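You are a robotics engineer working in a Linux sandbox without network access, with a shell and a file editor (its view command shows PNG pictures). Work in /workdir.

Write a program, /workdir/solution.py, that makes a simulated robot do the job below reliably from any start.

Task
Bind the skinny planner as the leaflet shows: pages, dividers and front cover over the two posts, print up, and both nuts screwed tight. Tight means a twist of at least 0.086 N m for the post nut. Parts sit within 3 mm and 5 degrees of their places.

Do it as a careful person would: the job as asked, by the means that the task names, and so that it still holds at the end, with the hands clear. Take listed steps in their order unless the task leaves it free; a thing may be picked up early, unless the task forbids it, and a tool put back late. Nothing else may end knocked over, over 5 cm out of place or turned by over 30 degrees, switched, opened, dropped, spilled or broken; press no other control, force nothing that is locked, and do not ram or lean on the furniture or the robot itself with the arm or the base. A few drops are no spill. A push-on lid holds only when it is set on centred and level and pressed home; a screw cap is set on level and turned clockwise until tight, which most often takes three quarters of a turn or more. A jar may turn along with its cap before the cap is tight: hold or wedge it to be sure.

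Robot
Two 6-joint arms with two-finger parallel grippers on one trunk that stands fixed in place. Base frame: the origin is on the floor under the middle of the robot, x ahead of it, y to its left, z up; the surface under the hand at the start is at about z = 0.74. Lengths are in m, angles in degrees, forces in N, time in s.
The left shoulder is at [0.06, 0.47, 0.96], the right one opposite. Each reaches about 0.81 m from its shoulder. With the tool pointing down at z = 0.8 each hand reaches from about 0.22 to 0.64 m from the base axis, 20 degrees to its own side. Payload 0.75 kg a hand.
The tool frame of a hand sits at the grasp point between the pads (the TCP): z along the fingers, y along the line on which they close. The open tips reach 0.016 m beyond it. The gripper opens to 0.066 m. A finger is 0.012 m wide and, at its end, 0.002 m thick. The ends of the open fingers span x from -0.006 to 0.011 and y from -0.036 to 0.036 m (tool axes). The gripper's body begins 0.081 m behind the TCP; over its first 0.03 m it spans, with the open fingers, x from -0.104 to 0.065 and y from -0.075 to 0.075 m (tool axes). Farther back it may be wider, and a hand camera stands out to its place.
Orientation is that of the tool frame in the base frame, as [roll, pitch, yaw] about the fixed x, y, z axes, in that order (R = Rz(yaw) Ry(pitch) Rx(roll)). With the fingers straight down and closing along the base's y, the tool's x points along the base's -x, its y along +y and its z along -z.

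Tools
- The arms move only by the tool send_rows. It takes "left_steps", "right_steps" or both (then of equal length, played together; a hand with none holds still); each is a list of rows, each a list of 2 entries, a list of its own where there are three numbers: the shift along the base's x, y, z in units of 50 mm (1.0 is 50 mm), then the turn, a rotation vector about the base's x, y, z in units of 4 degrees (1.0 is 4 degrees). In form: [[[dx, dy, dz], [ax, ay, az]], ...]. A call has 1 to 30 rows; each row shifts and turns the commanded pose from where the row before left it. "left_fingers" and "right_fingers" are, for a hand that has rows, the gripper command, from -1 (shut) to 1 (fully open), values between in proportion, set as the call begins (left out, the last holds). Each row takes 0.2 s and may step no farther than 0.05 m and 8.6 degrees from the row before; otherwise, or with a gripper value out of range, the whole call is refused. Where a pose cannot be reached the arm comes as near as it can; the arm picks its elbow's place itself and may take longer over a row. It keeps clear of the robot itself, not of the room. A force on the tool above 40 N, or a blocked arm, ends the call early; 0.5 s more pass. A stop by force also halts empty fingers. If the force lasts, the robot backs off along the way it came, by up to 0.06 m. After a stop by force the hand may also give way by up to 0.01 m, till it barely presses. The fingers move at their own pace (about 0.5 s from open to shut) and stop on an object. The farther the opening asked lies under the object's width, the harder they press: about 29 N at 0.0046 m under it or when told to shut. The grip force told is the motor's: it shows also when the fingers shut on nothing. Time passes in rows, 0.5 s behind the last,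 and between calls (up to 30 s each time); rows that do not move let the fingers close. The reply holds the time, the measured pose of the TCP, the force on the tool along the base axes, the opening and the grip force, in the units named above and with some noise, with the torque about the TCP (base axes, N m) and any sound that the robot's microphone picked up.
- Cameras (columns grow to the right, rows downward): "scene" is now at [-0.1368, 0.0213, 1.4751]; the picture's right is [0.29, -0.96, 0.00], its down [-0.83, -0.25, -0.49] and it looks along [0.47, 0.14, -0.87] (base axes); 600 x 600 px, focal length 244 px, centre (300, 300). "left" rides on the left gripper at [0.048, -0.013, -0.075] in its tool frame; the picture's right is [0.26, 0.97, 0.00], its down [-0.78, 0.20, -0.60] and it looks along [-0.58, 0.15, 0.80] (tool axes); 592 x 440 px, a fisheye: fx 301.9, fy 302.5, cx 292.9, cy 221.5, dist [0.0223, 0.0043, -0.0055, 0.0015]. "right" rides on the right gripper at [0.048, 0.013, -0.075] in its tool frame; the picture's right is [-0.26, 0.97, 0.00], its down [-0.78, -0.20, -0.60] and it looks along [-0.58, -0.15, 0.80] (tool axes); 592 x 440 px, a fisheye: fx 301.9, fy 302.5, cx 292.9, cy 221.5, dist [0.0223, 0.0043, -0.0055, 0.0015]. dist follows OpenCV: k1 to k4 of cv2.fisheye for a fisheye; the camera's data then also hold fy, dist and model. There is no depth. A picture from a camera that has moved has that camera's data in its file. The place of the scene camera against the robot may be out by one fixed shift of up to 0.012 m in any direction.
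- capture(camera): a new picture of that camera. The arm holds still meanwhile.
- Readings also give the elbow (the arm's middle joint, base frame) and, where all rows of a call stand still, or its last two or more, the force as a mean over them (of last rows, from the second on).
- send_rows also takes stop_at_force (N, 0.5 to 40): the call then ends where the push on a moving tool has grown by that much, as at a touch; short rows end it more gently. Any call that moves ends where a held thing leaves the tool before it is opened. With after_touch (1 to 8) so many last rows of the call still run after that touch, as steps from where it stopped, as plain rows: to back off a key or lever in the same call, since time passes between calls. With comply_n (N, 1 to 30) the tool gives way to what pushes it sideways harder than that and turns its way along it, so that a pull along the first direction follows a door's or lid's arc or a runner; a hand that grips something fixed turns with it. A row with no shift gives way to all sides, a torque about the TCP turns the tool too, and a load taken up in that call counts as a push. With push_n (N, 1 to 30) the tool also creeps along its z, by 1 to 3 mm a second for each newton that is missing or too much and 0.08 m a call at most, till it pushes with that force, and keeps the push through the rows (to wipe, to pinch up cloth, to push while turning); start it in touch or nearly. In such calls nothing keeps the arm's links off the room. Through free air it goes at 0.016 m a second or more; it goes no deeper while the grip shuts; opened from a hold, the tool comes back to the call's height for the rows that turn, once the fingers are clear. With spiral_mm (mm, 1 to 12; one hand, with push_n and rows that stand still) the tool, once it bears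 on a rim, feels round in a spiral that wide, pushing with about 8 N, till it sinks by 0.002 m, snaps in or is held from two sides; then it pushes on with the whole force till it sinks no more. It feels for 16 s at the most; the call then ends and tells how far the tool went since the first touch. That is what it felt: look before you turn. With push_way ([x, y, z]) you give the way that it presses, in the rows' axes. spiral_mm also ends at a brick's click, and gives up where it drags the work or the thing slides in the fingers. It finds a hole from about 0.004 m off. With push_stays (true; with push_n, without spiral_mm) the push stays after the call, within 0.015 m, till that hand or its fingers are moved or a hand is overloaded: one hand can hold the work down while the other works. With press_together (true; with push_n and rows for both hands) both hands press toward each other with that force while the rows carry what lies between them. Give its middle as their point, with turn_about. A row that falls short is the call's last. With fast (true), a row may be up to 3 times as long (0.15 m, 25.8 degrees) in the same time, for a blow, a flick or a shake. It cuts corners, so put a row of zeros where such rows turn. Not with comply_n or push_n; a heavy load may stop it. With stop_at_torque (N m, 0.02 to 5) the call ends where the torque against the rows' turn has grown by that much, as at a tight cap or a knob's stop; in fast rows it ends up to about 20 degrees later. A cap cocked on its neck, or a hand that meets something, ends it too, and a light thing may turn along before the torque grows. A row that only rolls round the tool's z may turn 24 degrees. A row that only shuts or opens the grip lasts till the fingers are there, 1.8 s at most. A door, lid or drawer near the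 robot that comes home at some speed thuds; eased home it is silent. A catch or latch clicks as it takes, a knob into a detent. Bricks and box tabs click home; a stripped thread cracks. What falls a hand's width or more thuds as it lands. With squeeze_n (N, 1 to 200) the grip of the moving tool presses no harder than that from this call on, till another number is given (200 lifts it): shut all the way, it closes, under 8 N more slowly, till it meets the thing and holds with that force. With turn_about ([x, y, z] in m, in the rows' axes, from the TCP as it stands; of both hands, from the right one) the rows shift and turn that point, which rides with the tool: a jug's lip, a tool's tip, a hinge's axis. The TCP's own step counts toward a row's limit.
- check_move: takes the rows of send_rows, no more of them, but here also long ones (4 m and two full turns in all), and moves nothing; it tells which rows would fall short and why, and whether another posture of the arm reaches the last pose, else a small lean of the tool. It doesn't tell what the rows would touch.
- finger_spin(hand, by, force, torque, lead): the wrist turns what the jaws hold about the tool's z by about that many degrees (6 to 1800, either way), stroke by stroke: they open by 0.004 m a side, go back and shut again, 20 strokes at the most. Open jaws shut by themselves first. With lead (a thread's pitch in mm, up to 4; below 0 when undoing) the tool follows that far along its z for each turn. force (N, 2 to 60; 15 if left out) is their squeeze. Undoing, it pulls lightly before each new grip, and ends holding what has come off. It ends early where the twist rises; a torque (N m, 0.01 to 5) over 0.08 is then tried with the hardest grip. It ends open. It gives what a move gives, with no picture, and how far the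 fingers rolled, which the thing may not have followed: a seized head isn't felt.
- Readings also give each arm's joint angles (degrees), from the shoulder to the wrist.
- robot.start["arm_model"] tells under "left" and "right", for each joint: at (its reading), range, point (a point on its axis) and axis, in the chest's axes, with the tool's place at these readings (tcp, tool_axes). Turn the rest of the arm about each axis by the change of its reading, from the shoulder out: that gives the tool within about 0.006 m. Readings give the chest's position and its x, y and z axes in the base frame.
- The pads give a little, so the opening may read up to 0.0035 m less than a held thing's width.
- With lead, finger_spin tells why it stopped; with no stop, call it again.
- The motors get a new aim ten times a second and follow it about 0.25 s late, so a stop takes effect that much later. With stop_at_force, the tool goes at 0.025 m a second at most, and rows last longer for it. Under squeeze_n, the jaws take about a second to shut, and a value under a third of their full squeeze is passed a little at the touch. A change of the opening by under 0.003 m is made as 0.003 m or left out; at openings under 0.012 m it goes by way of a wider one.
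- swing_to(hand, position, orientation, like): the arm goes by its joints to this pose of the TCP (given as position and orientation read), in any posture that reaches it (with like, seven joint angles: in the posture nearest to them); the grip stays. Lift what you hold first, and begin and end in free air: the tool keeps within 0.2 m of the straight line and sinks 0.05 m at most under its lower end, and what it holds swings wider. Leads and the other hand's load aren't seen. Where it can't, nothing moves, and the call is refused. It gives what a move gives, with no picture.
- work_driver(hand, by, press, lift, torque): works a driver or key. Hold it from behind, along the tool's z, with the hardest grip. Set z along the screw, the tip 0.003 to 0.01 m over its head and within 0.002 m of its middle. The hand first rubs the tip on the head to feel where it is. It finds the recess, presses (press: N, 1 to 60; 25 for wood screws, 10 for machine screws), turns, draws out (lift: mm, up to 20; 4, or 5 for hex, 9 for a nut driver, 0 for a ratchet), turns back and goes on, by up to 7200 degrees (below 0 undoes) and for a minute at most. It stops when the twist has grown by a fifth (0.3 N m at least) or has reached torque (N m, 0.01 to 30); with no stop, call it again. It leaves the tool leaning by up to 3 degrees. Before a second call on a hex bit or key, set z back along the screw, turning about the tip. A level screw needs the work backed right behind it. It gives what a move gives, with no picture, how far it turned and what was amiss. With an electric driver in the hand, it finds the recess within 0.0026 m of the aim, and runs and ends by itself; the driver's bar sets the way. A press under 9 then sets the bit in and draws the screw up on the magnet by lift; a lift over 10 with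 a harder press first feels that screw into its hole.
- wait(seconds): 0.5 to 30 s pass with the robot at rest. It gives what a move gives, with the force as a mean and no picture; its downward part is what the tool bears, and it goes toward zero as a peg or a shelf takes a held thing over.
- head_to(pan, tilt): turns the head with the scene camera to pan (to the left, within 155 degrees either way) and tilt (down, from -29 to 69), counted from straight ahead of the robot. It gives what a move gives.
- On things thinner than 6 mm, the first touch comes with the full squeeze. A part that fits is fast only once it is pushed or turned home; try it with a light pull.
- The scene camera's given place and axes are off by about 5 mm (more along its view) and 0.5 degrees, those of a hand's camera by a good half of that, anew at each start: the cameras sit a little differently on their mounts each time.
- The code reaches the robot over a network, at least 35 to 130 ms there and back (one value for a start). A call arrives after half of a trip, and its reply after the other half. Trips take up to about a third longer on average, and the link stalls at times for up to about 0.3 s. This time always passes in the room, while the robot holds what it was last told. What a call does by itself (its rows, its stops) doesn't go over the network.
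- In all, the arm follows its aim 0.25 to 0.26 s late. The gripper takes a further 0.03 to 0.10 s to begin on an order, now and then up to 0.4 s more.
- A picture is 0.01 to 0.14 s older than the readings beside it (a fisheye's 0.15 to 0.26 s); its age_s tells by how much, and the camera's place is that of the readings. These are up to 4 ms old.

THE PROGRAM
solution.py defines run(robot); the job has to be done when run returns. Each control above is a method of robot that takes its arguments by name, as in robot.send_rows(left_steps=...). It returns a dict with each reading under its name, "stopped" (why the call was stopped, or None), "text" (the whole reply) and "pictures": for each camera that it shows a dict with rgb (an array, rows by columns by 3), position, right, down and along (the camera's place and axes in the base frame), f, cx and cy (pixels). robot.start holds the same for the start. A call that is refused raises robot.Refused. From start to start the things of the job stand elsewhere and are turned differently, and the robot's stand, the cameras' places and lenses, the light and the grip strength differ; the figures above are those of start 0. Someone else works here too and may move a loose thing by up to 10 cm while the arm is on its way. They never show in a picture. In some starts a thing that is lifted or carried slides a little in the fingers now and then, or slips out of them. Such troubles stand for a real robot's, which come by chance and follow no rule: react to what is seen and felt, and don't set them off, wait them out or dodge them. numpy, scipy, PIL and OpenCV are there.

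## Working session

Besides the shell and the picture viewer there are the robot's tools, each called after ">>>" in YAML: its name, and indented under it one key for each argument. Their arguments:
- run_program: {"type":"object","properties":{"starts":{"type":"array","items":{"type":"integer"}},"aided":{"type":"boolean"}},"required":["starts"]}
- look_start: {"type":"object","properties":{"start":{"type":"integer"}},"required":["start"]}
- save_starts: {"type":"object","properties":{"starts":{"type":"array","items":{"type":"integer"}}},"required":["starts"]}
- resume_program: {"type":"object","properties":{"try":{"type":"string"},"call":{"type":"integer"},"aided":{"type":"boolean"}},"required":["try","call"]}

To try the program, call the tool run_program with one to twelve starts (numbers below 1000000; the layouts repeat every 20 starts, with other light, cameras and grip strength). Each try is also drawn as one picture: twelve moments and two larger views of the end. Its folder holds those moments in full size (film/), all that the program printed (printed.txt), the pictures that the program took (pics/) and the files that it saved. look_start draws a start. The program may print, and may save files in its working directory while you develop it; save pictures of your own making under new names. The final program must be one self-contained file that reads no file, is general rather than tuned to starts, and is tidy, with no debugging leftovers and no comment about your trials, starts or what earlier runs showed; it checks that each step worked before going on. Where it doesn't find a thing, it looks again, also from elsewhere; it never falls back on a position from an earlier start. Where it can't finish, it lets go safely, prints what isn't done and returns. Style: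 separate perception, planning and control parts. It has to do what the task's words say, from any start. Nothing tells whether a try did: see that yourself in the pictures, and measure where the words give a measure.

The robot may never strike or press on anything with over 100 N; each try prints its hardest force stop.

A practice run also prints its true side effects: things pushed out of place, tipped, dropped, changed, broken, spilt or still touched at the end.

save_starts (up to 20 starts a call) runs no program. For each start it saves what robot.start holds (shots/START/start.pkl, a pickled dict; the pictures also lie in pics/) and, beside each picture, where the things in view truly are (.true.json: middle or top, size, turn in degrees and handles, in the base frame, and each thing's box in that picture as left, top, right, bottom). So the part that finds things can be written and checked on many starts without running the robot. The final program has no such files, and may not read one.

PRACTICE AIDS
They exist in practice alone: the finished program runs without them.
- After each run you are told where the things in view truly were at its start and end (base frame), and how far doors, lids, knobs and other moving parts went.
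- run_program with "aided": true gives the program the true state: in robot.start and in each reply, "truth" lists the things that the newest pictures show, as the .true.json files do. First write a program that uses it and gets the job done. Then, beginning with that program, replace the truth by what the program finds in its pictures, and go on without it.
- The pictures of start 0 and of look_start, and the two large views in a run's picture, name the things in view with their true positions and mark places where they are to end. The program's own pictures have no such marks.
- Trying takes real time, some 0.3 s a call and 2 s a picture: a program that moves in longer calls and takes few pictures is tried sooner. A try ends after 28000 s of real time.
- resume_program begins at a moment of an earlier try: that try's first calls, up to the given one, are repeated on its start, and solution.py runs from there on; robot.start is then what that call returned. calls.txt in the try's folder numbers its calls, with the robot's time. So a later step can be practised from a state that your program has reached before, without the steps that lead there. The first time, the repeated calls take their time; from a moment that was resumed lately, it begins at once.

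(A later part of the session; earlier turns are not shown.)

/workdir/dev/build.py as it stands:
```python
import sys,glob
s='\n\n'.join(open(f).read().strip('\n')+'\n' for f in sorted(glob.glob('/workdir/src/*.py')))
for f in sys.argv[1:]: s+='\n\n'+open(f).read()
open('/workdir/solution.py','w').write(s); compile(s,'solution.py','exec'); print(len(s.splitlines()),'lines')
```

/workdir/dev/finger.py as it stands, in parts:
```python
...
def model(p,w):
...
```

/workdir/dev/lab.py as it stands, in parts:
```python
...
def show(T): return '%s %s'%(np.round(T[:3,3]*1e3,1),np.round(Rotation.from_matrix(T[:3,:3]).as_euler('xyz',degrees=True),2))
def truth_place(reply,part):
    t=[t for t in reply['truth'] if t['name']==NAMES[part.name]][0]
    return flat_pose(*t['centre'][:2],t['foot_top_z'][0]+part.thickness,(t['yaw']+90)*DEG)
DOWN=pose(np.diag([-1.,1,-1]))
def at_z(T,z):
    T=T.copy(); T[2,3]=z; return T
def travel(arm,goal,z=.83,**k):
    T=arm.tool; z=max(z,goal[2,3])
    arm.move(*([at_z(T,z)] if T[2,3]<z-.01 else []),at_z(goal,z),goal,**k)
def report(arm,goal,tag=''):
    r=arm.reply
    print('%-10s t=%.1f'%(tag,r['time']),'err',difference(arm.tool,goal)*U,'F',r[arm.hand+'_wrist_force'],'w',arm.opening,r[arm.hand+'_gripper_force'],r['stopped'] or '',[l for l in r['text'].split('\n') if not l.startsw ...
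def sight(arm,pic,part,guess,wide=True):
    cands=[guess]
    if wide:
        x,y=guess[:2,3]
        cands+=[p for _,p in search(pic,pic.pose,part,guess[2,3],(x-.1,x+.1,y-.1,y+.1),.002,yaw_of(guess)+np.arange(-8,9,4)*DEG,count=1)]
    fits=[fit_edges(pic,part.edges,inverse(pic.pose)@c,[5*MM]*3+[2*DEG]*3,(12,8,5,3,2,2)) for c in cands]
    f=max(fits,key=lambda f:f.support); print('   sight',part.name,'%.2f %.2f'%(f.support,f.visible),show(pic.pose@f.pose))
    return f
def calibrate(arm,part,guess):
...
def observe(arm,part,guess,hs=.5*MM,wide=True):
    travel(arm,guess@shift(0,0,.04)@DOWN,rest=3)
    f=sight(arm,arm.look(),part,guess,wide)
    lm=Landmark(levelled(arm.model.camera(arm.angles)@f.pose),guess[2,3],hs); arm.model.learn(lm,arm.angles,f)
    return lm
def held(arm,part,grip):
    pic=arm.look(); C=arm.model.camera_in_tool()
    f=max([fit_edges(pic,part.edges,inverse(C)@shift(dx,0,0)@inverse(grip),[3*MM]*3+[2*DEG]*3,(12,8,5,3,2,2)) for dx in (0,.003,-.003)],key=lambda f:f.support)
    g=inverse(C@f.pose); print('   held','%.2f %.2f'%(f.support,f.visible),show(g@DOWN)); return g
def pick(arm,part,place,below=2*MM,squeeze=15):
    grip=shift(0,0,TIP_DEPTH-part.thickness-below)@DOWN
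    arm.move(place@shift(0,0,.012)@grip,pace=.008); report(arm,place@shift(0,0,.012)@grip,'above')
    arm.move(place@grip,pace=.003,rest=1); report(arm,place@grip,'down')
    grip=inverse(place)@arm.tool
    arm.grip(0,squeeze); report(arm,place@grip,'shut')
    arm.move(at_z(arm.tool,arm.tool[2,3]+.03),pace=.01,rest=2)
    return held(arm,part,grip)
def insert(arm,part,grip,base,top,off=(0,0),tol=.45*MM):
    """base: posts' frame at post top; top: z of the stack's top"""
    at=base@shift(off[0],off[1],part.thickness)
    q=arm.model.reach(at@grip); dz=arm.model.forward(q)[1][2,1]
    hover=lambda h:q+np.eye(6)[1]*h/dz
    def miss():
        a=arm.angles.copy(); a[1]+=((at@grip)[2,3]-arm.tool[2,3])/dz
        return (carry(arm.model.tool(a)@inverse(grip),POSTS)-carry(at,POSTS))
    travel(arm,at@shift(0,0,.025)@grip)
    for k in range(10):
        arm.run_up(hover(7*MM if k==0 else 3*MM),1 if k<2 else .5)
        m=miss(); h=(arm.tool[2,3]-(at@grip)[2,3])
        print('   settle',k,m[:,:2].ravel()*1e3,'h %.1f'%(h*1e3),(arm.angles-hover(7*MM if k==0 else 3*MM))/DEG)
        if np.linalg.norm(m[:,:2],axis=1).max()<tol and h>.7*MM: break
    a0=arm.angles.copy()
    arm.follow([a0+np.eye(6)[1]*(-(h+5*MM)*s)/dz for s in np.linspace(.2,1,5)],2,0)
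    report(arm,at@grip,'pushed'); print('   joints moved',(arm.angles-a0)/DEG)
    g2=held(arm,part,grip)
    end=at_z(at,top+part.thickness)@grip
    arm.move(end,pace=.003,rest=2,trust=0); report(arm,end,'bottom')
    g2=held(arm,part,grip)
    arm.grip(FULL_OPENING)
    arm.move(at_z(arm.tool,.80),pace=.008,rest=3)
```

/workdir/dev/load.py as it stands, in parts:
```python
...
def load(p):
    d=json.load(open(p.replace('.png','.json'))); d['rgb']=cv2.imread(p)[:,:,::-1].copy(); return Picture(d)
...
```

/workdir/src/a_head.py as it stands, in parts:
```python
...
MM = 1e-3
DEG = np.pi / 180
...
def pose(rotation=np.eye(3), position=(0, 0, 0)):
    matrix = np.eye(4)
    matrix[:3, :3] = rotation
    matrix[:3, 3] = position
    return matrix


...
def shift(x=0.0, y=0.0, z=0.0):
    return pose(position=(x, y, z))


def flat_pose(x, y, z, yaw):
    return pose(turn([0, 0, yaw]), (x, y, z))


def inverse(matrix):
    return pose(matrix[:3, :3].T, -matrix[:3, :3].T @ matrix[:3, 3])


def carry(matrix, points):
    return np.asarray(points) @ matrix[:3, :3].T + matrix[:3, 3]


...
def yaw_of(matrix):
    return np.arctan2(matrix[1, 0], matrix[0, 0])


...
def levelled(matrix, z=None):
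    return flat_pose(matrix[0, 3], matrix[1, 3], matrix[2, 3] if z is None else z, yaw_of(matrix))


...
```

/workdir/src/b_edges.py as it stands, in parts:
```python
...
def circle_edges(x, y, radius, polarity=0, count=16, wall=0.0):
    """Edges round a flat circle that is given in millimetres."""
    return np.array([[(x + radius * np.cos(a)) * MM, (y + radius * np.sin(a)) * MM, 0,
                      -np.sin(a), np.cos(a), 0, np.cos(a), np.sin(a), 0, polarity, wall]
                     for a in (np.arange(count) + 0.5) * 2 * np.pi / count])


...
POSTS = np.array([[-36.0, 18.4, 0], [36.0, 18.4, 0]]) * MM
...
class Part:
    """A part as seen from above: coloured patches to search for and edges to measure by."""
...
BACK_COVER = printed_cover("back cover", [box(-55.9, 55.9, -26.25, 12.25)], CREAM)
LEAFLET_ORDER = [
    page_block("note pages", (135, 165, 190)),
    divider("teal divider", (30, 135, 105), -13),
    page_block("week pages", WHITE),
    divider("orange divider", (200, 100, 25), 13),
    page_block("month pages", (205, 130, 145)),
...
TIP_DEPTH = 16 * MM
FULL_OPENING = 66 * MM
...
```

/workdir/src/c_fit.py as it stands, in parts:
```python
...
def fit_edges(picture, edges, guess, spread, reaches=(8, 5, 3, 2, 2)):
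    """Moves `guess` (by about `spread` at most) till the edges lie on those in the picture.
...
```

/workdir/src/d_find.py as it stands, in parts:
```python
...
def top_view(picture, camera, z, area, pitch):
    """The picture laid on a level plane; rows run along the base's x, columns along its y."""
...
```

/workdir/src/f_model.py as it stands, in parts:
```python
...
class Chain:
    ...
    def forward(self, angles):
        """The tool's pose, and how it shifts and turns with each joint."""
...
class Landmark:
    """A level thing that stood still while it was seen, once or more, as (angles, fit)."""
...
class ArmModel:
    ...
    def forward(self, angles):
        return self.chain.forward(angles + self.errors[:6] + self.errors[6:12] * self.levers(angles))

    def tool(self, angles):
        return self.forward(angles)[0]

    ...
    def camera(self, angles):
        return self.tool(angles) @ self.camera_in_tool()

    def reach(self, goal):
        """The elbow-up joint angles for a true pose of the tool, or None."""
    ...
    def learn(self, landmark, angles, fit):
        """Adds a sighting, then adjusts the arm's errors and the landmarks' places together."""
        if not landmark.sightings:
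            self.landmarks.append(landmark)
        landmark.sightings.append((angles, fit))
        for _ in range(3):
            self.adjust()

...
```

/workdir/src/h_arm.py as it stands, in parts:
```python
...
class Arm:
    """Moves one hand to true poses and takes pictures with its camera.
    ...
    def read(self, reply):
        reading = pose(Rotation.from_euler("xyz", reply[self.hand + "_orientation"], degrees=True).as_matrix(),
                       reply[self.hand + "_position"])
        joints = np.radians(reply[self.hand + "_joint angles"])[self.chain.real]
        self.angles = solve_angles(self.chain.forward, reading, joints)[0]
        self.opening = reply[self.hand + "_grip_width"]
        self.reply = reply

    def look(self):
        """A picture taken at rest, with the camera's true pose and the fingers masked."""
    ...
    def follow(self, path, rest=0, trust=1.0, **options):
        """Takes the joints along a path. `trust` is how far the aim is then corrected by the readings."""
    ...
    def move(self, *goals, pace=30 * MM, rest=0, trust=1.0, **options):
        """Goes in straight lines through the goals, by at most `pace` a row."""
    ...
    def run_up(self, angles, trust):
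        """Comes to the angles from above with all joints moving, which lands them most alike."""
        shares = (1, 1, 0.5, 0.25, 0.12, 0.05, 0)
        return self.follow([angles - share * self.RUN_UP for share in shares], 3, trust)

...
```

View /workdir/m.png

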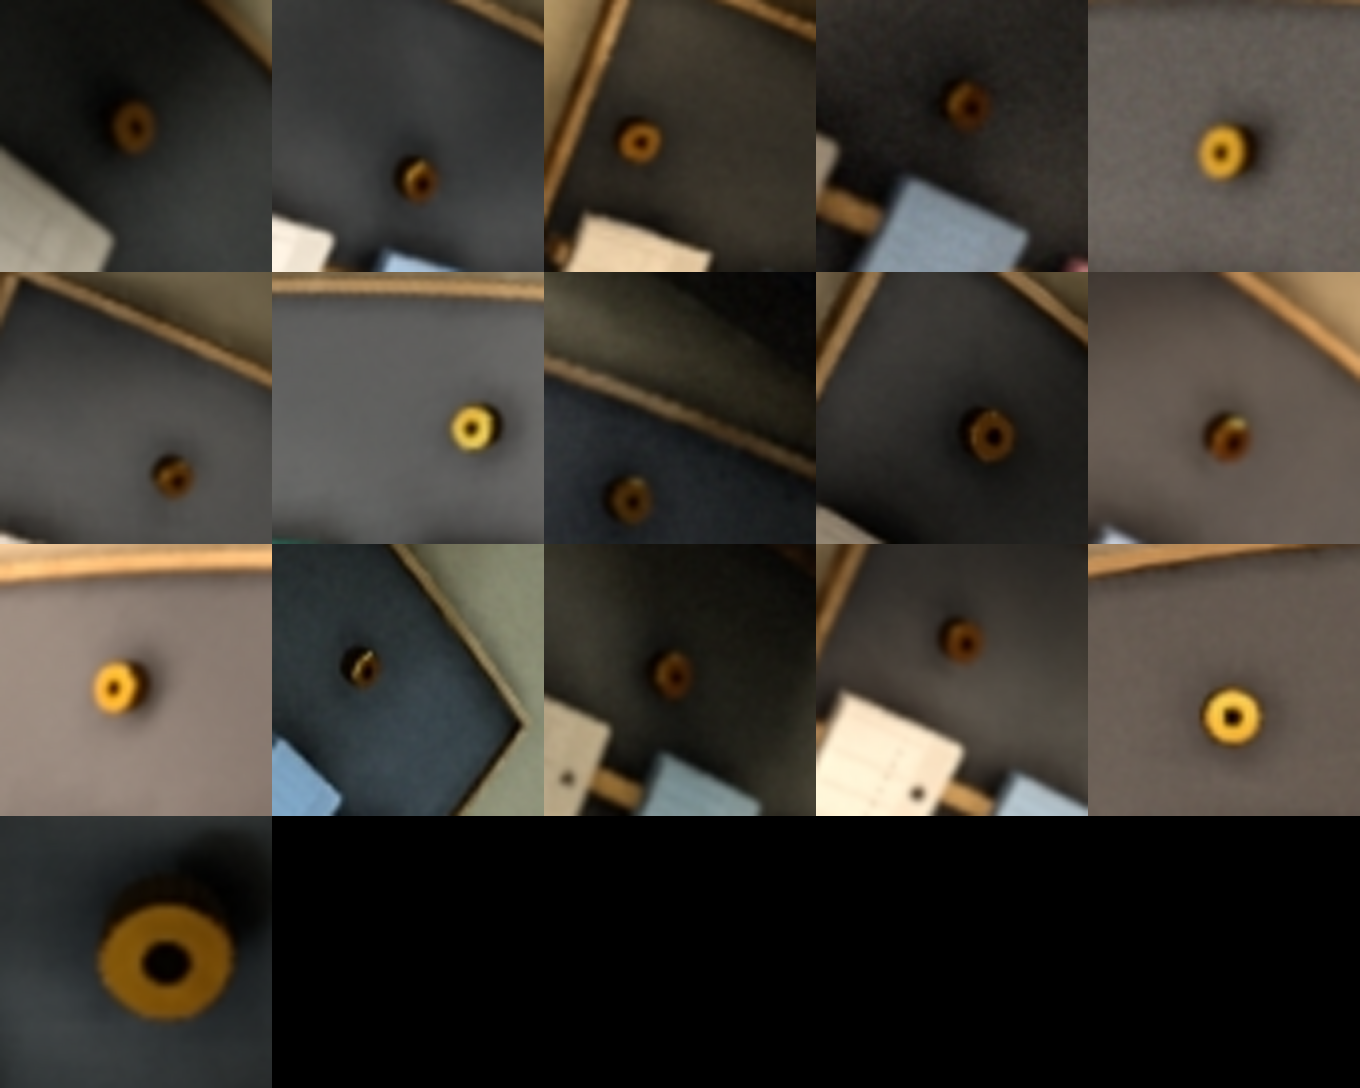

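```bash
cd /workdir && cat >> dev/lab.py <<'E'
def post_edges(eye,R=2.55,r=1.6,ch=1.8):
    edges=[]
    for post in POSTS:
        away=(post-eye)[:2]/eye[2]; bearing=np.arctan2(away[1],away[0])
        for a in bearing+np.linspace(-80,80,13)*DEG:
            out=np.array([np.cos(a),np.sin(a),0])
            rad,z=max([(R,-ch),(r,0)],key=lambda c:c[0]+c[1]*(away@out[:2]))
            edges.append([*(post+(out*rad+[0,0,z])*MM),-out[1],out[0],0,*out,0,0])
        for a in bearing+np.array([-90,90])*DEG:
            out=np.array([np.cos(a),np.sin(a),0])
            edges+=[[*(post+(out*R+[0,0,z])*MM),0,0,1,*out,0,0] for z in np.linspace(-ch,-7,6)]
    return np.array(edges)
def posts(arm,part,guess):
    travel(arm,guess@shift(0,0,.04)@DOWN,z=.80,rest=3); pic=arm.look()
    f=sight(arm,pic,part,guess,False)
    lm=Landmark(levelled(pic.pose@f.pose),guess[2,3],.5*MM); arm.model.learn(lm,arm.angles,f)
    cam=arm.model.camera(arm.angles); W=levelled(cam@f.pose); W[2,3]+=.775-guess[2,3]
    T=inverse(cam)@W; E=post_edges(inverse(T)[:3,3])
    g=max([fit_edges(pic,E,T@shift(dx,dy),[1*MM,1*MM,.05*MM,1e-4,1e-4,1*DEG],(3,2,2)) for dx,dy in [(0,0),(.0006,0),(-.0006,0),(0,.0006),(0,-.0006)]],key=lambda f:f.support)
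    print('   posts %.2f'%g.support,(carry(inverse(T)@g.pose,POSTS)-POSTS)[:,:2].ravel()*1e3,show(cam@g.pose))
    return levelled(cam@g.pose)
NUT=Part('nut',10*MM,[],np.vstack([circle_edges(0,0,7.5,0,36),circle_edges(0,0,2.75,-1,14)]))
def nut_sight(pic,guess,r=.02,zs=.5*MM):
    x,y,z=guess[:3,3]; im,sh=top_view(pic,pic.pose,z,(x-r,x+r,y-r,y+r),.0005)
    b=np.log((np.maximum(im[...,0],0)+10)/(np.maximum(im[...,2],0)+10))*sh
    g=np.hypot(*np.meshgrid(np.arange(-24,25),np.arange(-24,25)))*.5
    ring=((g<7)&(g>3)).astype(np.float32); out=((g>8)&(g<12)|(g<2.3)).astype(np.float32)
    s=cv2.filter2D(b.astype(np.float32),-1,ring/ring.sum()-out/out.sum()); i,j=np.unravel_index(s.argmax(),s.shape)
    G=flat_pose(x-r+i*.0005,y-r+j*.0005,z,yaw_of(guess))
    f=fit_edges(pic,NUT.edges,inverse(pic.pose)@G,[2*MM,2*MM,zs,1e-3,1e-3,1e-4],(4,3,2,2))
    print('   nut %.2f %.2f %.2f'%(s.max(),f.support,f.visible),show(G),show(pic.pose@f.pose)); return pic.pose@f.pose
def pick_nut(arm,guess,yaw=0):
    for h in (.05,.035):
        travel(arm,flat_pose(*guess[:3,3],yaw)@shift(0,0,h)@DOWN,z=.80,rest=3)
        guess=levelled(nut_sight(arm.look(),guess))
    place=flat_pose(*guess[:2,3],.756,yaw); grip=shift(.003,0,TIP_DEPTH-.008)@DOWN
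    arm.grip(.035)
    arm.move(place@shift(0,0,.012)@grip,pace=.008); report(arm,place@shift(0,0,.012)@grip,'above')
    arm.move(place@grip,pace=.003,rest=1); report(arm,place@grip,'down')
    arm.grip(0,15); report(arm,place@grip,'shut'); grip=inverse(place)@arm.tool; grip[1,3]=0
    arm.move(at_z(arm.tool,.81),pace=.01,rest=3)
    pic=arm.look(); W=nut_sight(pic,arm.tool@inverse(grip),.006,1*MM)
    g=inverse(pose((arm.tool@inverse(grip))[:3,:3],W[:3,3]))@arm.tool; print('   grip',show(grip@DOWN),show(g@DOWN)); return g
def set_on(arm,at,grip,pts,depth,tol=.45*MM):
    q=arm.model.reach(at@grip); dz=arm.model.forward(q)[1][2,1]
    hover=lambda h:q+np.eye(6)[1]*h/dz
    def miss():
        a=arm.angles.copy(); a[1]+=((at@grip)[2,3]-arm.tool[2,3])/dz
        return (carry(arm.model.tool(a)@inverse(grip),pts)-carry(at,pts))
    travel(arm,at@shift(0,0,.025)@grip,z=.82)
    for k in range(14):
        arm.run_up(hover(7*MM if k==0 else 3*MM),[1,.6,.4][min(k,2)])
        m=miss(); h=(arm.tool[2,3]-(at@grip)[2,3])
        print('   settle',k,m[:,:2].ravel()*1e3,'h %.1f'%(h*1e3),(arm.angles-hover(7*MM if k==0 else 3*MM))/DEG)
        if np.linalg.norm(m[:,:2],axis=1).max()<tol and h>.7*MM: break
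    a0=arm.angles.copy()
    arm.follow([a0+np.eye(6)[1]*(-(h+depth)*s)/dz for s in np.linspace(.2,1,5)],2,0)
    report(arm,at@grip,'pushed'); print('   joints moved',(arm.angles-a0)/DEG)
E
cat > dev/x2.py <<'E'
def run(robot):
    L=Arm(robot,'left'); R=Arm(robot,'right'); st=robot.start
    R.move(flat_pose(.3,-.35,.95,0)@DOWN)
    lm=calibrate(L,BACK_COVER,truth_place(st,BACK_COVER))
    top=.743; P=at_z(lm.place,.775)
    for part in [LEAFLET_ORDER[k] for k in (0,2,3,4,5)]:
        print('==',part.name)
        t=truth_place(st,part)
        p=observe(L,part,t)
        grip=pick(L,part,p.place,below=1.5*MM,squeeze=12)
        at=P@shift(0,0,part.thickness)
        set_on(L,at,grip,POSTS,5*MM); L.look()
        end=at_z(at,top+part.thickness+3*MM)@grip; end[:2,3]=L.tool[:2,3]
        L.move(end,pace=.003,rest=2,trust=0); report(L,end,'bottom'); held(L,part,grip)
        L.grip(FULL_OPENING); report(L,end,'open')
        top+=part.thickness
        L.move(at_z(L.tool,.80),pace=.008)
        print('posts were',show(P))
        P=posts(L,part,at_z(P,top))
    nuts=[t for t in st['truth'] if t['name']=='post nut']; n=max(nuts,key=lambda t:t['centre'][1])
    grip=pick_nut(L,flat_pose(*n['centre'][:2],.756,0))
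    at=P@shift(*POSTS[0])@shift(0,0,.010)
    travel(L,at@shift(0,-.02,.012)@grip,z=.82,rest=3); L.look()
    set_on(L,at,grip,np.array([[0,0,-.010]]),5*MM,tol=.35*MM); L.look()
    pickle.dump((L.model,L.aim,L.told_mount,P,grip,at),open('state.pkl','wb')) if False else None
    for k in range(5):
        r=robot.finger_spin(hand='left',by=360,force=15,torque=.1,lead=1.0); L.read(r); L.aim=L.angles.copy(); print(r['text']); report(L,at@grip,'spun'); L.look()
        print([t for t in r.get('truth',[]) if 'nut' in t['name'] or 'back' in t['name']])
    L.grip(.04); L.move(at_z(L.tool,.81),pace=.008,rest=3); L.look()
E
python dev/build.py dev/lab.py dev/x2.py
```

```text
833 lines
```

>>> run_program:
  starts: [8]
  aided: true

```text
start 8: the program crashed; ended at 177 s after 118 calls; force stops 0; side effects: none; picture: runs/008_start8/film.png
truly, at the start (base frame, m): back cover middle [0.35, 0.26, 0.757], turned -73.0 degrees; note page block middle [0.353, 0.491, 0.76], turned -89.0 degrees; teal tab divider middle [0.349, -0.097, 0.759], turned -94.0 degrees; week page block middle [0.354, 0.405, 0.76], turned -89.0 degrees; orange tab divider middle [0.362, 0.074, 0.759], turned -94.0 degrees; month page block middle [0.352, 0.577, 0.76], turned -89.0 degrees; striped front cover middle [0.35, -0.011, 0.759], turned -94.0 degrees; post nut middle [0.252, 0.397, 0.751], turned -167.0 degrees; post nut middle [0.246, -0.003, 0.751], turned 86.0 degrees; cover tray middle [0.335, -0.01, 0.749], turned -94.0 degrees; planner leaflet middle [0.618, 0.238, 0.873], turned -91.0 degrees; page tray middle [0.338, 0.491, 0.749], turned -89.0 degrees; folded teal t-shirt middle [0.53, -0.405, 0.771], turned -89.0 degrees
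truly, at the end (base frame, m): back cover middle [0.341, 0.26, 0.757], turned -73.0 degrees; note page block middle [0.341, 0.26, 0.745], turned -73.0 degrees; teal tab divider middle [0.349, -0.097, 0.759], turned -94.0 degrees; week page block middle [0.341, 0.259, 0.75], turned -73.0 degrees; orange tab divider middle [0.346, 0.262, 0.754], turned -73.0 degrees; month page block middle [0.341, 0.261, 0.758], turned -73.0 degrees; striped front cover middle [0.345, 0.157, 0.747], turned -82.0 degrees; post nut middle [0.246, -0.003, 0.751], turned 86.0 degrees; cover tray middle [0.335, -0.01, 0.749], turned -94.0 degrees; planner leaflet middle [0.618, 0.238, 0.873], turned -91.0 degrees; page tray middle [0.338, 0.491, 0.749], turned -89.0 degrees; folded teal t-shirt middle [0.53, -0.405, 0.771], turned -89.0 degrees; folded teal t-shirt middle [0.54, -0.401, 0.75], turned -91.0 degrees
1.19 -0.14 -1.3   0.18] h 3.6 [ 0.06 -0.15  0.1   0.11  0.11  0.24]
   settle 3 [0.04 0.42 0.09 0.26] h 3.2 [-0.01 -0.   -0.05 -0.11  0.14 -0.06]
pushed     t=155.1 err [-3.51  0.85 -5.43  0.46  1.05  0.03] F [-1.0, 1.0, 2.3] w 0.0554 10.2  []
   joints moved [ 0.09  1.4   0.01  0.48  0.12 -0.11]
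bottom     t=157.2 err [ 0.43  0.74  1.51  0.22  0.13 -0.03] F [2.8, -0.1, 4.7] w 0.0554 10.7  []
   held 0.91 0.85 [-2.9 -1.5  7.5] [-0.42  0.02 -0.06]
open       t=159.7 err [0.5  0.56 1.59 0.01 0.18 0.07] F [-0.8, 0.0, 0.0] w 0.066 0.1  []
posts were [350.6 265.4 775.3] [ 0.    0.   17.81]
   sight month pages 0.89 0.92 [347.5 267.  761.5] [-0.13  0.3  17.89]
   posts 0.62 [-0.15 -0.75 -0.15 -0.93] [347.6 266.2 775.4] [-0.   -0.   17.77]
== front cover
   sight front cover 0.93 1.00 [360.2  -4.5 760. ] [-0.12  0.09 -3.18]
above      t=168.3 err [-0.38  0.19 -1.78 -0.05  0.62  0.08] F [3.2, -6.1, 1.5] w 0.066 0.1  []
down       t=169.9 err [ 0.88  0.98  2.43  0.36 -0.54  0.39] F [0.1, 0.9, 3.6] w 0.066 0.0  []
shut       t=171.9 err [-0.53 -0.2  -1.41 -0.21  0.03  0.09] F [5.0, -7.5, 2.3] w 0.0554 9.5  []
   held 0.97 0.92 [ 0.7 -1.7 12.7] [ 0.44 -0.46  0.16]
Traceback (most recent call last):
  File "solution.py", line 816, in run
    set_on(L,at,grip,POSTS,5*MM); L.look()
    ~~~~~~^^^^^^^^^^^^^^^^^^^^^^
  File "solution.py", line 796, in set_on
    arm.run_up(hover(7*MM if k==0 else 3*MM),[1,.6,.4][min(k,2)])
    ~~~~~~~~~~^^^^^^^^^^^^^^^^^^^^^^^^^^^^^^^^^^^^^^^^^^^^^^^^^^^
  File "solution.py", line 662, in run_up
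    return self.follow([angles - share * self.RUN_UP for share in shares], 3, trust)
           ~~~~~~~~~~~^^^^^^^^^^^^^^^^^^^^^^^^^^^^^^^^^^^^^^^^^^^^^^^^^^^^^^^^^^^^^^
  File "solution.py", line 644, in follow
    arrived = self.send(aims + aims[-1:] * rest, **options)
  File "solution.py", line 630, in send
    self.read(self.robot.send_rows(**{self.hand + "_steps": self.rows(batch)}, **options))
              ~~~~~~~~~~~~~~~~~~~~^^^^^^^^^^^^^^^^^^^^^^^^^^^^^^^^^^^^^^^^^^^^^^^^^^^^^^^
Refused: row 1 steps farther than a row can; nothing moved
```

```bash
cd /workdir; grep -v '^left_\|^right_\|^chest\|^head\|joints moved' runs/008_start8/printed.txt | cut -c1-260
```

```text
mount [ 49.   -9.5 -74.4] [-36.62   0.01  75.18] 1.0
   sight back cover 0.99 1.00 [348.3 258.9 739.9] [-1.33  2.5  15.63]
   errors [ 0.   -0.08 -0.08 -3.8  -0.1   0.06] [360.2 266.2 743. ] [ 0.    0.   13.05]
   sight back cover 1.00 0.61 [353.5 269.9 742.4] [ 0.89  0.27 12.94]
   errors [-0.   -0.13 -0.18 -3.21 -0.18  4.82] [356.6 266.3 743. ] [ 0.    0.   18.19]
   sight back cover 0.96 0.99 [356.6 266.1 743. ] [-0.26  0.23 18.18]
   errors [ 0.   -0.2   0.03 -3.19 -0.35  4.83] [356.4 266.4 743. ] [ 0.    0.   18.21]
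== note pages
   sight note pages 1.00 1.00 [355.6 499.2 762.7] [0.12 0.79 1.64]
above      t=16.0 err [ 3.5   0.09  1.7  -0.07 -0.38  0.26] F [-6.3, -1.7, 2.4] w 0.066 0.0  []
down       t=17.8 err [-1.23  1.48  0.21  0.32 -0.11 -0.22] F [1.6, 0.3, 3.4] w 0.066 0.1  []
shut       t=19.8 err [-1.17  0.14 -0.5   0.12  0.39 -0.09] F [0.8, 1.0, 3.5] w 0.0554 9.9  []
   held 1.00 0.85 [-2.7 -1.5  9.8] [ 0.23  0.08 -0.02]
   settle 0 [-0.3  -0.54 -0.12 -1.09] h 7.8 [ 0.21 -0.24  0.21 -0.18 -0.4  -0.11]
   settle 1 [ 0.88 -0.48  0.82 -0.32] h 3.2 [ 0.15  0.07 -0.19 -0.47  0.05  0.64]
   settle 2 [-0.95  1.02 -0.96  1.06] h 3.1 [-0.04 -0.22  0.38 -0.03 -0.24  0.02]
   settle 3 [ 1.41 -0.53  1.39 -0.48] h 2.2 [-0.06  0.42 -0.52 -0.    0.45 -0.02]
   settle 4 [ 0.01 -0.49  0.03 -0.56] h 3.0 [ 0.04  0.1  -0.17  0.08  0.2  -0.08]
   settle 5 [-0.37  1.   -0.39  1.06] h 3.1 [-0.14  0.01 -0.03  0.1   0.29 -0.17]
   settle 6 [-0.06 -0.65 -0.03 -0.72] h 2.2 [ 0.1   0.14 -0.02 -0.02 -0.07  0.05]
   settle 7 [0.11 0.27 0.13 0.19] h 2.0 [-0.03  0.04  0.22 -0.03 -0.34 -0.08]
pushed     t=47.7 err [-4.83  1.35 -4.67  0.32  0.95  0.4 ] F [-2.5, 2.4, 2.0] w 0.0554 9.6  []
bottom     t=50.8 err [ 0.01  0.72  0.91 -0.04 -0.04 -0.13] F [2.2, -0.8, 3.6] w 0.0554 9.3  []
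   held 0.91 0.85 [-2.7 -1.4  9.7] [0.21 0.14 0.  ]
open       t=52.8 err [ 0.19  0.52  0.81 -0.14 -0.06 -0.23] F [0.9, 1.6, 0.4] w 0.066 0.1  []
posts were [356.4 266.4 775. ] [ 0.    0.   18.21]
   sight note pages 0.91 0.90 [351.7 267.9 748.7] [-0.45  0.15 18.13]
   posts 0.82 [ 0.75 -0.1   0.75 -0.02] [352.7 268.1 775.4] [-0.    0.   18.22]
== week pages
   sight week pages 1.00 1.00 [358.1 412.2 763. ] [-0.1   0.2   1.37]
above      t=60.8 err [-1.18 -0.06  0.04 -0.26  0.15  0.18] F [-5.2, -0.1, 3.1] w 0.066 0.0  []
down       t=62.6 err [ 1.77  0.72 -0.53  0.11 -0.27  0.6 ] F [-3.5, 2.7, 3.6] w 0.066 0.0  []
shut       t=64.6 err [-0.48 -0.09 -0.5   0.11  0.2  -0.3 ] F [-2.0, 1.0, 0.7] w 0.0554 9.9  []
   held 0.97 0.81 [ 1.  -1.4  8.8] [-0.02 -0.27  0.02]
   settle 0 [ 3.63 -0.77  3.71 -1.05] h 7.5 [ 0.01  0.19 -0.48 -0.57 -0.19  0.22]
   settle 1 [-0.05 -1.25 -0.2  -0.8 ] h 3.1 [ 0.04  0.04 -0.1   0.24  0.01  0.24]
   settle 2 [-1.28  0.25 -1.27  0.23] h 3.8 [ 0.04 -0.2   0.14  0.13  0.11 -0.09]
   settle 3 [0.47 1.28 0.52 1.13] h 3.7 [-0.2  -0.17  0.11  0.   -0.09 -0.33]
   settle 4 [ 0.36 -1.16  0.21 -0.72] h 2.4 [ 0.11  0.11 -0.03 -0.09 -0.18  0.55]
   settle 5 [-0.05 -0.24 -0.08 -0.15] h 3.5 [ 0.03 -0.11  0.06  0.   -0.11  0.1 ]
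pushed     t=86.4 err [-3.08  0.39 -4.43  0.21  0.68  0.35] F [0.1, 0.2, 3.4] w 0.0554 9.9  []
bottom     t=89.1 err [ 0.67  0.45  1.06 -0.06 -0.21 -0.17] F [1.8, -1.7, 4.0] w 0.0554 10.3  []
   held 0.90 0.81 [ 0.3 -1.4  8.4] [-0.41 -4.36  0.08]
open       t=91.1 err [ 0.26  0.46  0.95 -0.09 -0.11  0.03] F [0.1, -0.9, -0.6] w 0.066 0.0  []
posts were [352.7 268.1 775.4] [ 0.    0.   18.22]
   sight week pages 0.94 0.93 [350.1 268.3 753.7] [-0.19  0.18 18.14]
   posts 0.84 [0.72 0.52 0.72 0.46] [350.8 269.  775.6] [-0.    0.   18.12]
== orange divider
   sight orange divider 1.00 0.99 [365.6  81.2 761.7] [-0.32  0.15 -3.2 ]
above      t=99.1 err [ 0.1   0.55  0.32 -0.09 -0.02  0.1 ] F [1.2, -1.6, 3.5] w 0.066 0.1  []
down       t=101.0 err [-0.83  1.28 -2.34  0.1   0.19  0.23] F [-0.8, 0.3, 2.6] w 0.066 0.1  []
shut       t=103.0 err [-0.01  0.91 -0.99  0.11  0.09 -0.  ] F [0.9, -1.4, 4.4] w 0.0554 9.6  []
   held 1.00 0.91 [-1.2 -1.6  8.5] [0.68 0.27 0.29]
   settle 0 [-3.58 -1.45 -3.66 -1.21] h 6.2 [ 0.38 -0.15  0.51  0.34 -0.24  0.32]
   settle 1 [ 1.29 -0.41  1.33 -0.52] h 4.8 [-0.11 -0.02 -0.5   0.14  0.45 -0.31]
   settle 2 [ 0.12 -0.66  0.13 -0.67] h 3.0 [ 0.13 -0.   -0.   -0.15 -0.12  0.24]
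   settle 3 [ 0.31 -0.31  0.31 -0.31] h 3.4 [-0.1   0.02 -0.15  0.28  0.13 -0.31]
pushed     t=119.9 err [-2.32  0.97 -5.57  0.24  0.54 -0.05] F [0.6, 0.4, 2.9] w 0.0554 9.7  []
bottom     t=122.0 err [ 0.64 -0.92  2.29 -0.22 -0.33 -0.43] F [1.0, 0.0, 8.6] w 0.0552 9.6  []
   held 0.94 0.91 [-1.2 -1.6  8.5] [0.6  0.31 0.28]
open       t=124.6 err [ 0.71 -1.1   2.37 -0.43 -0.28 -0.32] F [-0.1, 0.0, 2.9] w 0.0658 0.1  []
posts were [350.8 269.  775.6] [ 0.    0.   18.12]
   sight orange divider 0.97 0.96 [349.7 265.7 756.4] [-0.59  0.1  17.77]
   posts 0.72 [ 0.67 -0.71  0.67 -0.65] [350.6 265.4 775.3] [-0.    0.   17.81]
== month pages
   sight month pages 0.99 1.00 [353.5 585.7 762.3] [0.38 0.4  1.47]
above      t=133.6 err [ 1.9  -1.47  0.42 -0.23  0.13  0.48] F [-7.5, -3.8, 3.6] w 0.066 0.1  []
down       t=135.4 err [-1.65  0.02 -2.26  0.15 -0.01 -0.41] F [2.1, 0.0, 3.3] w 0.066 0.1  []
shut       t=137.4 err [-1.12 -0.67 -0.21 -0.19  0.21  0.11] F [1.1, 0.7, 3.5] w 0.0554 10.3  []
   held 0.98 0.85 [-2.9 -1.4  7.5] [-0.51  0.05 -0.04]
   settle 0 [ 2.39 -2.19  2.51 -2.59] h 6.7 [ 0.24  0.24 -0.34 -0.38 -0.37  0.2 ]
   settle 1 [-0.73  0.85 -0.8   1.05] h 4.8 [-0.01 -0.4   0.2  -0.15 -0.01  0.27]
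   settle 2 [-1.19 -0.14 -1.3   0.18] h 3.6 [ 0.06 -0.15  0.1   0.11  0.11  0.24]
   settle 3 [0.04 0.42 0.09 0.26] h 3.2 [-0.01 -0.   -0.05 -0.11  0.14 -0.06]
pushed     t=155.1 err [-3.51  0.85 -5.43  0.46  1.05  0.03] F [-1.0, 1.0, 2.3] w 0.0554 10.2  []
bottom     t=157.2 err [ 0.43  0.74  1.51  0.22  0.13 -0.03] F [2.8, -0.1, 4.7] w 0.0554 10.7  []
   held 0.91 0.85 [-2.9 -1.5  7.5] [-0.42  0.02 -0.06]
open       t=159.7 err [0.5  0.56 1.59 0.01 0.18 0.07] F [-0.8, 0.0, 0.0] w 0.066 0.1  []
posts were [350.6 265.4 775.3] [ 0.    0.   17.81]
   sight month pages 0.89 0.92 [347.5 267.  761.5] [-0.13  0.3  17.89]
   posts 0.62 [-0.15 -0.75 -0.15 -0.93] [347.6 266.2 775.4] [-0.   -0.   17.77]
== front cover
   sight front cover 0.93 1.00 [360.2  -4.5 760. ] [-0.12  0.09 -3.18]
above      t=168.3 err [-0.38  0.19 -1.78 -0.05  0.62  0.08] F [3.2, -6.1, 1.5] w 0.066 0.1  []
down       t=169.9 err [ 0.88  0.98  2.43  0.36 -0.54  0.39] F [0.1, 0.9, 3.6] w 0.066 0.0  []
shut       t=171.9 err [-0.53 -0.2  -1.41 -0.21  0.03  0.09] F [5.0, -7.5, 2.3] w 0.0554 9.5  []
   held 0.97 0.92 [ 0.7 -1.7 12.7] [ 0.44 -0.46  0.16]
Traceback (most recent call last):
  File "solution.py", line 816, in run
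    set_on(L,at,grip,POSTS,5*MM); L.look()
    ~~~~~~^^^^^^^^^^^^^^^^^^^^^^
  File "solution.py", line 796, in set_on
    arm.run_up(hover(7*MM if k==0 else 3*MM),[1,.6,.4][min(k,2)])
    ~~~~~~~~~~^^^^^^^^^^^^^^^^^^^^^^^^^^^^^^^^^^^^^^^^^^^^^^^^^^^
  File "solution.py", line 662, in run_up
    return self.follow([angles - share * self.RUN_UP for share in shares], 3, trust)
           ~~~~~~~~~~~^^^^^^^^^^^^^^^^^^^^^^^^^^^^^^^^^^^^^^^^^^^^^^^^^^^^^^^^^^^^^^
  File "solution.py", line 644, in follow
    arrived = self.send(aims + aims[-1:] * rest, **options)
  File "solution.py", line 630, in send
    self.read(self.robot.send_rows(**{self.hand + "_steps": self.rows(batch)}, **options))
              ~~~~~~~~~~~~~~~~~~~~^^^^^^^^^^^^^^^^^^^^^^^^^^^^^^^^^^^^^^^^^^^^^^^^^^^^^^^
Refused: row 1 steps farther than a row can; nothing moved
```

View /workdir/runs/008_start8/film.png

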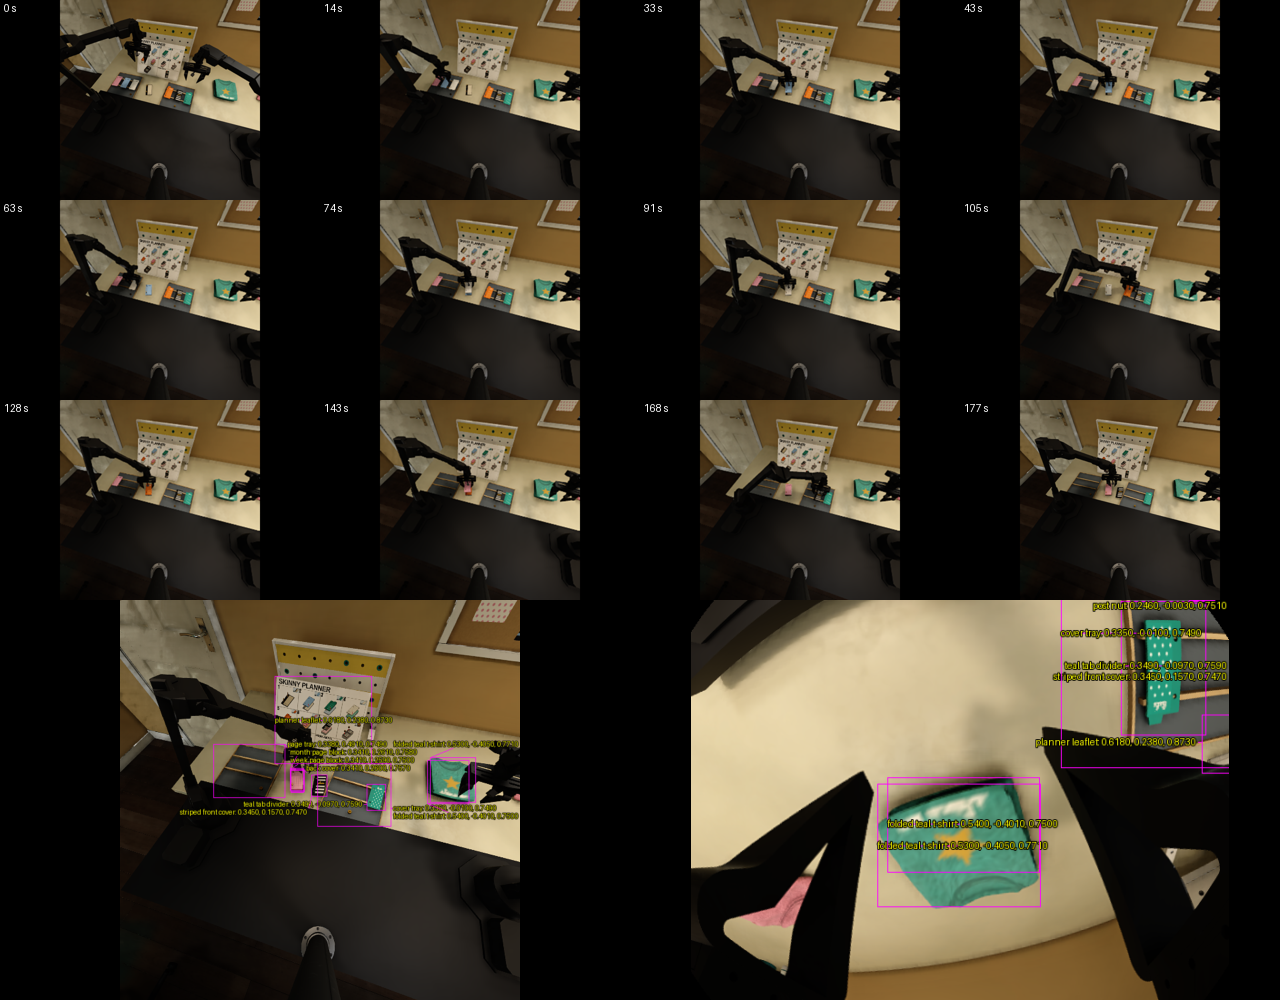

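```bash
cd /workdir && ls runs/008_start8 runs/008_start8/film; tail -14 runs/008_start8/calls.txt; ls runs/008_start8/pics | tail -6
```

```text
runs/008_start8:
calls.txt
film
film.png
pics
printed.txt
solution.py

runs/008_start8/film:
00_0s.png
01_14s.png
02_33s.png
03_43s.png
04_63s.png
05_74s.png
06_91s.png
07_105s.png
08_128s.png
09_143s.png
10_168s.png
11_177s.png
104 159.7 s send_rows
105 161.2 s send_rows
106 162.8 s send_rows
107 162.9 s capture
108 166.8 s send_rows
109 166.9 s capture
110 167.0 s capture
111 168.3 s send_rows
112 169.9 s send_rows
113 171.9 s send_rows
114 173.6 s send_rows
115 173.7 s capture
116 173.8 s capture
117 177.2 s send_rows
134_left.json
134_left.png
140_left.json
140_left.png
141_left.json
141_left.png
```

```bash
cd /workdir && df -h . | tail -1
cat > dev/x3.py <<'E'
def run(robot):
    st=pickle.load(open('/workdir/shots/8/start.pkl','rb')); now=robot.start; print(now.keys())
    tr=json.load(open('/workdir/shots/8/pics/000_scene.true.json'))['things']; st['truth']=tr
    robot.start=st
    L=Arm(robot,'left'); r=robot.wait(seconds=.5); L.read(r); L.aim=L.angles.copy()
    top=.761
    lm=calibrate(L,LEAFLET_ORDER[4],flat_pose(.341,.261,top,17*DEG))
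    P=posts(L,LEAFLET_ORDER[4],lm.place)
    for part in [LEAFLET_ORDER[5]]:
        p=observe(L,part,truth_place(st,part))
        grip=pick(L,part,p.place,below=2.5*MM,squeeze=20)
        at=P@shift(0,0,part.thickness)
        travel(L,at@shift(0,0,.025)@grip,z=.81,rest=2); print(L.reply['text']); grip=held(L,part,grip)
        set_on(L,at,grip,POSTS,5*MM); L.look()
        end=at_z(at,top+part.thickness+3*MM)@grip; end[:2,3]=L.tool[:2,3]
        L.move(end,pace=.003,rest=2,trust=0); report(L,end,'bottom'); held(L,part,grip)
        L.grip(FULL_OPENING); report(L,end,'open')
        top+=part.thickness
        L.move(at_z(L.tool,.80),pace=.008)
        P=posts(L,part,at_z(P,top))
    nuts=[t for t in st['truth'] if t['name']=='post nut']; n=max(nuts,key=lambda t:t['centre'][1])
    grip=pick_nut(L,flat_pose(*n['centre'][:2],.756,0))
    at=P@shift(*POSTS[0])@shift(0,0,.010)
    travel(L,at@shift(0,-.02,.012)@grip,z=.81,rest=3); L.look()
    set_on(L,at,grip,np.array([[0,0,-.010]]),5*MM,tol=.35*MM); L.look()
    pickle.dump((L.model.errors,L.model.mount,L.aim,P,grip,at),open('state.pkl','wb'))
    for k in range(4):
        r=robot.finger_spin(hand='left',by=360,force=15,torque=.1,lead=1.0); L.read(r); L.aim=L.angles.copy(); print(r['text']); report(L,at@grip,'spun'); r=robot.capture(camera='left')
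        print([t for t in r.get('truth',[]) if 'nut' in t['name'] or 'back' in t['name']])
    L.grip(.04); L.move(at_z(L.tool,.81),pace=.008,rest=3); L.look()
import json
E
python dev/build.py dev/lab.py dev/x3.py
```

```text
/dev/vda        252G  1.6G   80G   2% /
835 lines
```

>>> resume_program:
  try: "008_start8"
  call: 107
  aided: true

```text
start 8: the program crashed; ended at 401 s after 76 calls; force stops 0; side effects: none; picture: runs/009_start8/film.png
truly, at the start (base frame, m): back cover middle [0.35, 0.26, 0.757], turned -73.0 degrees; note page block middle [0.353, 0.491, 0.76], turned -89.0 degrees; teal tab divider middle [0.349, -0.097, 0.759], turned -94.0 degrees; week page block middle [0.354, 0.405, 0.76], turned -89.0 degrees; orange tab divider middle [0.362, 0.074, 0.759], turned -94.0 degrees; month page block middle [0.352, 0.577, 0.76], turned -89.0 degrees; striped front cover middle [0.35, -0.011, 0.759], turned -94.0 degrees; post nut middle [0.252, 0.397, 0.751], turned -167.0 degrees; post nut middle [0.246, -0.003, 0.751], turned 86.0 degrees; cover tray middle [0.335, -0.01, 0.749], turned -94.0 degrees; planner leaflet middle [0.618, 0.238, 0.873], turned -91.0 degrees; page tray middle [0.338, 0.491, 0.749], turned -89.0 degrees; folded teal t-shirt middle [0.53, -0.405, 0.771], turned -89.0 degrees
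truly, at the end (base frame, m): back cover middle [0.365, 0.247, 0.757], turned -69.0 degrees; teal tab divider middle [0.349, -0.097, 0.759], turned -94.0 degrees; month page block middle [0.367, 0.246, 0.758], turned -68.0 degrees; striped front cover middle [0.367, 0.247, 0.762], turned -68.0 degrees; post nut middle [0.315, 0.234, 0.772], turned 114.0 degrees; post nut middle [0.246, -0.003, 0.751], turned 86.0 degrees; page tray middle [0.338, 0.491, 0.749], turned -89.0 degrees; cover tray middle [0.335, -0.01, 0.749], turned -94.0 degrees; folded teal t-shirt middle [0.53, -0.405, 0.771], turned -89.0 degrees; planner leaflet middle [0.618, 0.238, 0.873], turned -91.0 degrees; folded teal t-shirt middle [0.54, -0.401, 0.75], turned -91.0 degrees
344, 0.26, 0.757], 'size': [0.056, 0.117, 0.035], 'yaw': -75.0, 'tilt': 0, 'foot_top_z': [0.74, 0.775]}, {'name': 'post nut', 'centre': [0.291, 0.26, 0.771], 'size': [0.015, 0.015, 0.01], 'yaw': 125.0, 'tilt': 90, 'foot_top_z': [0.761, 0.782]}, {'name': 'post nut', 'centre': [0.246, -0.003, 0.751], 'size': [0.015, 0.015, 0.01], 'yaw': 86.0, 'tilt': 0, 'foot_top_z': [0.746, 0.756]}]
time: 399.6
left_position: [0.2932, 0.2577, 0.7683]
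left_orientation: [179.1, 3.3, -34.6]
left_wrist_force: [-1.9, 0.9, 1.8]
left_mean force: [-2.65, 1.63, 2.26]
left_wrist_torque: [0.01, -0.14, 0.04]
left_grip_width: 0.0
left_gripper_force: 23.6
left_joint angles: [41.5, 20.9, 0.0, 126.1, 2.2, 36.1, -175.0]
left_elbow: [0.1819, 0.362, 1.2191]
right_position: [0.2976, -0.3522, 0.9593]
right_orientation: [178.6, 0.6, 179.9]
right_wrist_force: [0.0, -0.5, -0.5]
right_mean force: [-0.14, -0.04, 0.06]
right_wrist_torque: [-0.03, 0.0, -0.03]
right_grip_width: 0.066
right_gripper_force: 0.0
right_joint angles: [25.6, -14.8, 0.0, 125.6, 1.1, 68.2, 25.2]
right_elbow: [0.0431, -0.4781, 1.265]
chest position: [0.0001, -0.0002, 0.9601]
chest axes: [[1.0, 0.0, 0.0], [0.0, 1.0, 0.0], [0.0, 0.0, 1.0]]
head pan, tilt: [16.3, 60.1]
fingers rolled: 0.0
strokes: 0
stopped: the grip shut on nothing
spun       t=399.6 err [ -3.66  -5.88 -23.52   3.24  -2.12 129.75] F [-1.9, 0.9, 1.8] w 0.0 23.6 the grip shut on nothing ['fingers rolled: 0.0', 'strokes: 0', 'stopped: the grip shut on nothing']
[{'name': 'back cover', 'centre': [0.365, 0.247, 0.757], 'size': [0.056, 0.117, 0.035], 'yaw': -69.0, 'tilt': 0, 'foot_top_z': [0.74, 0.775]}, {'name': 'post nut', 'centre': [0.315, 0.234, 0.772], 'size': [0.015, 0.015, 0.01], 'yaw': 114.0, 'tilt': 90, 'foot_top_z': [0.763, 0.78]}, {'name': 'post nut', 'centre': [0.246, -0.003, 0.751], 'size': [0.015, 0.015, 0.01], 'yaw': 86.0, 'tilt': 0, 'foot_top_z': [0.746, 0.756]}]
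Traceback (most recent call last):
  File "solution.py", line 834, in run
    L.grip(.04); L.move(at_z(L.tool,.81),pace=.008,rest=3); L.look()
                 ~~~~~~^^^^^^^^^^^^^^^^^^^^^^^^^^^^^^^^^^^
  File "solution.py", line 655, in move
    raise Setback(f"the {self.hand} arm can't reach {np.round(goal[:3, 3], 3)}")
<run_path>.Setback: the left arm can't reach [0.3  0.26 0.81]
```

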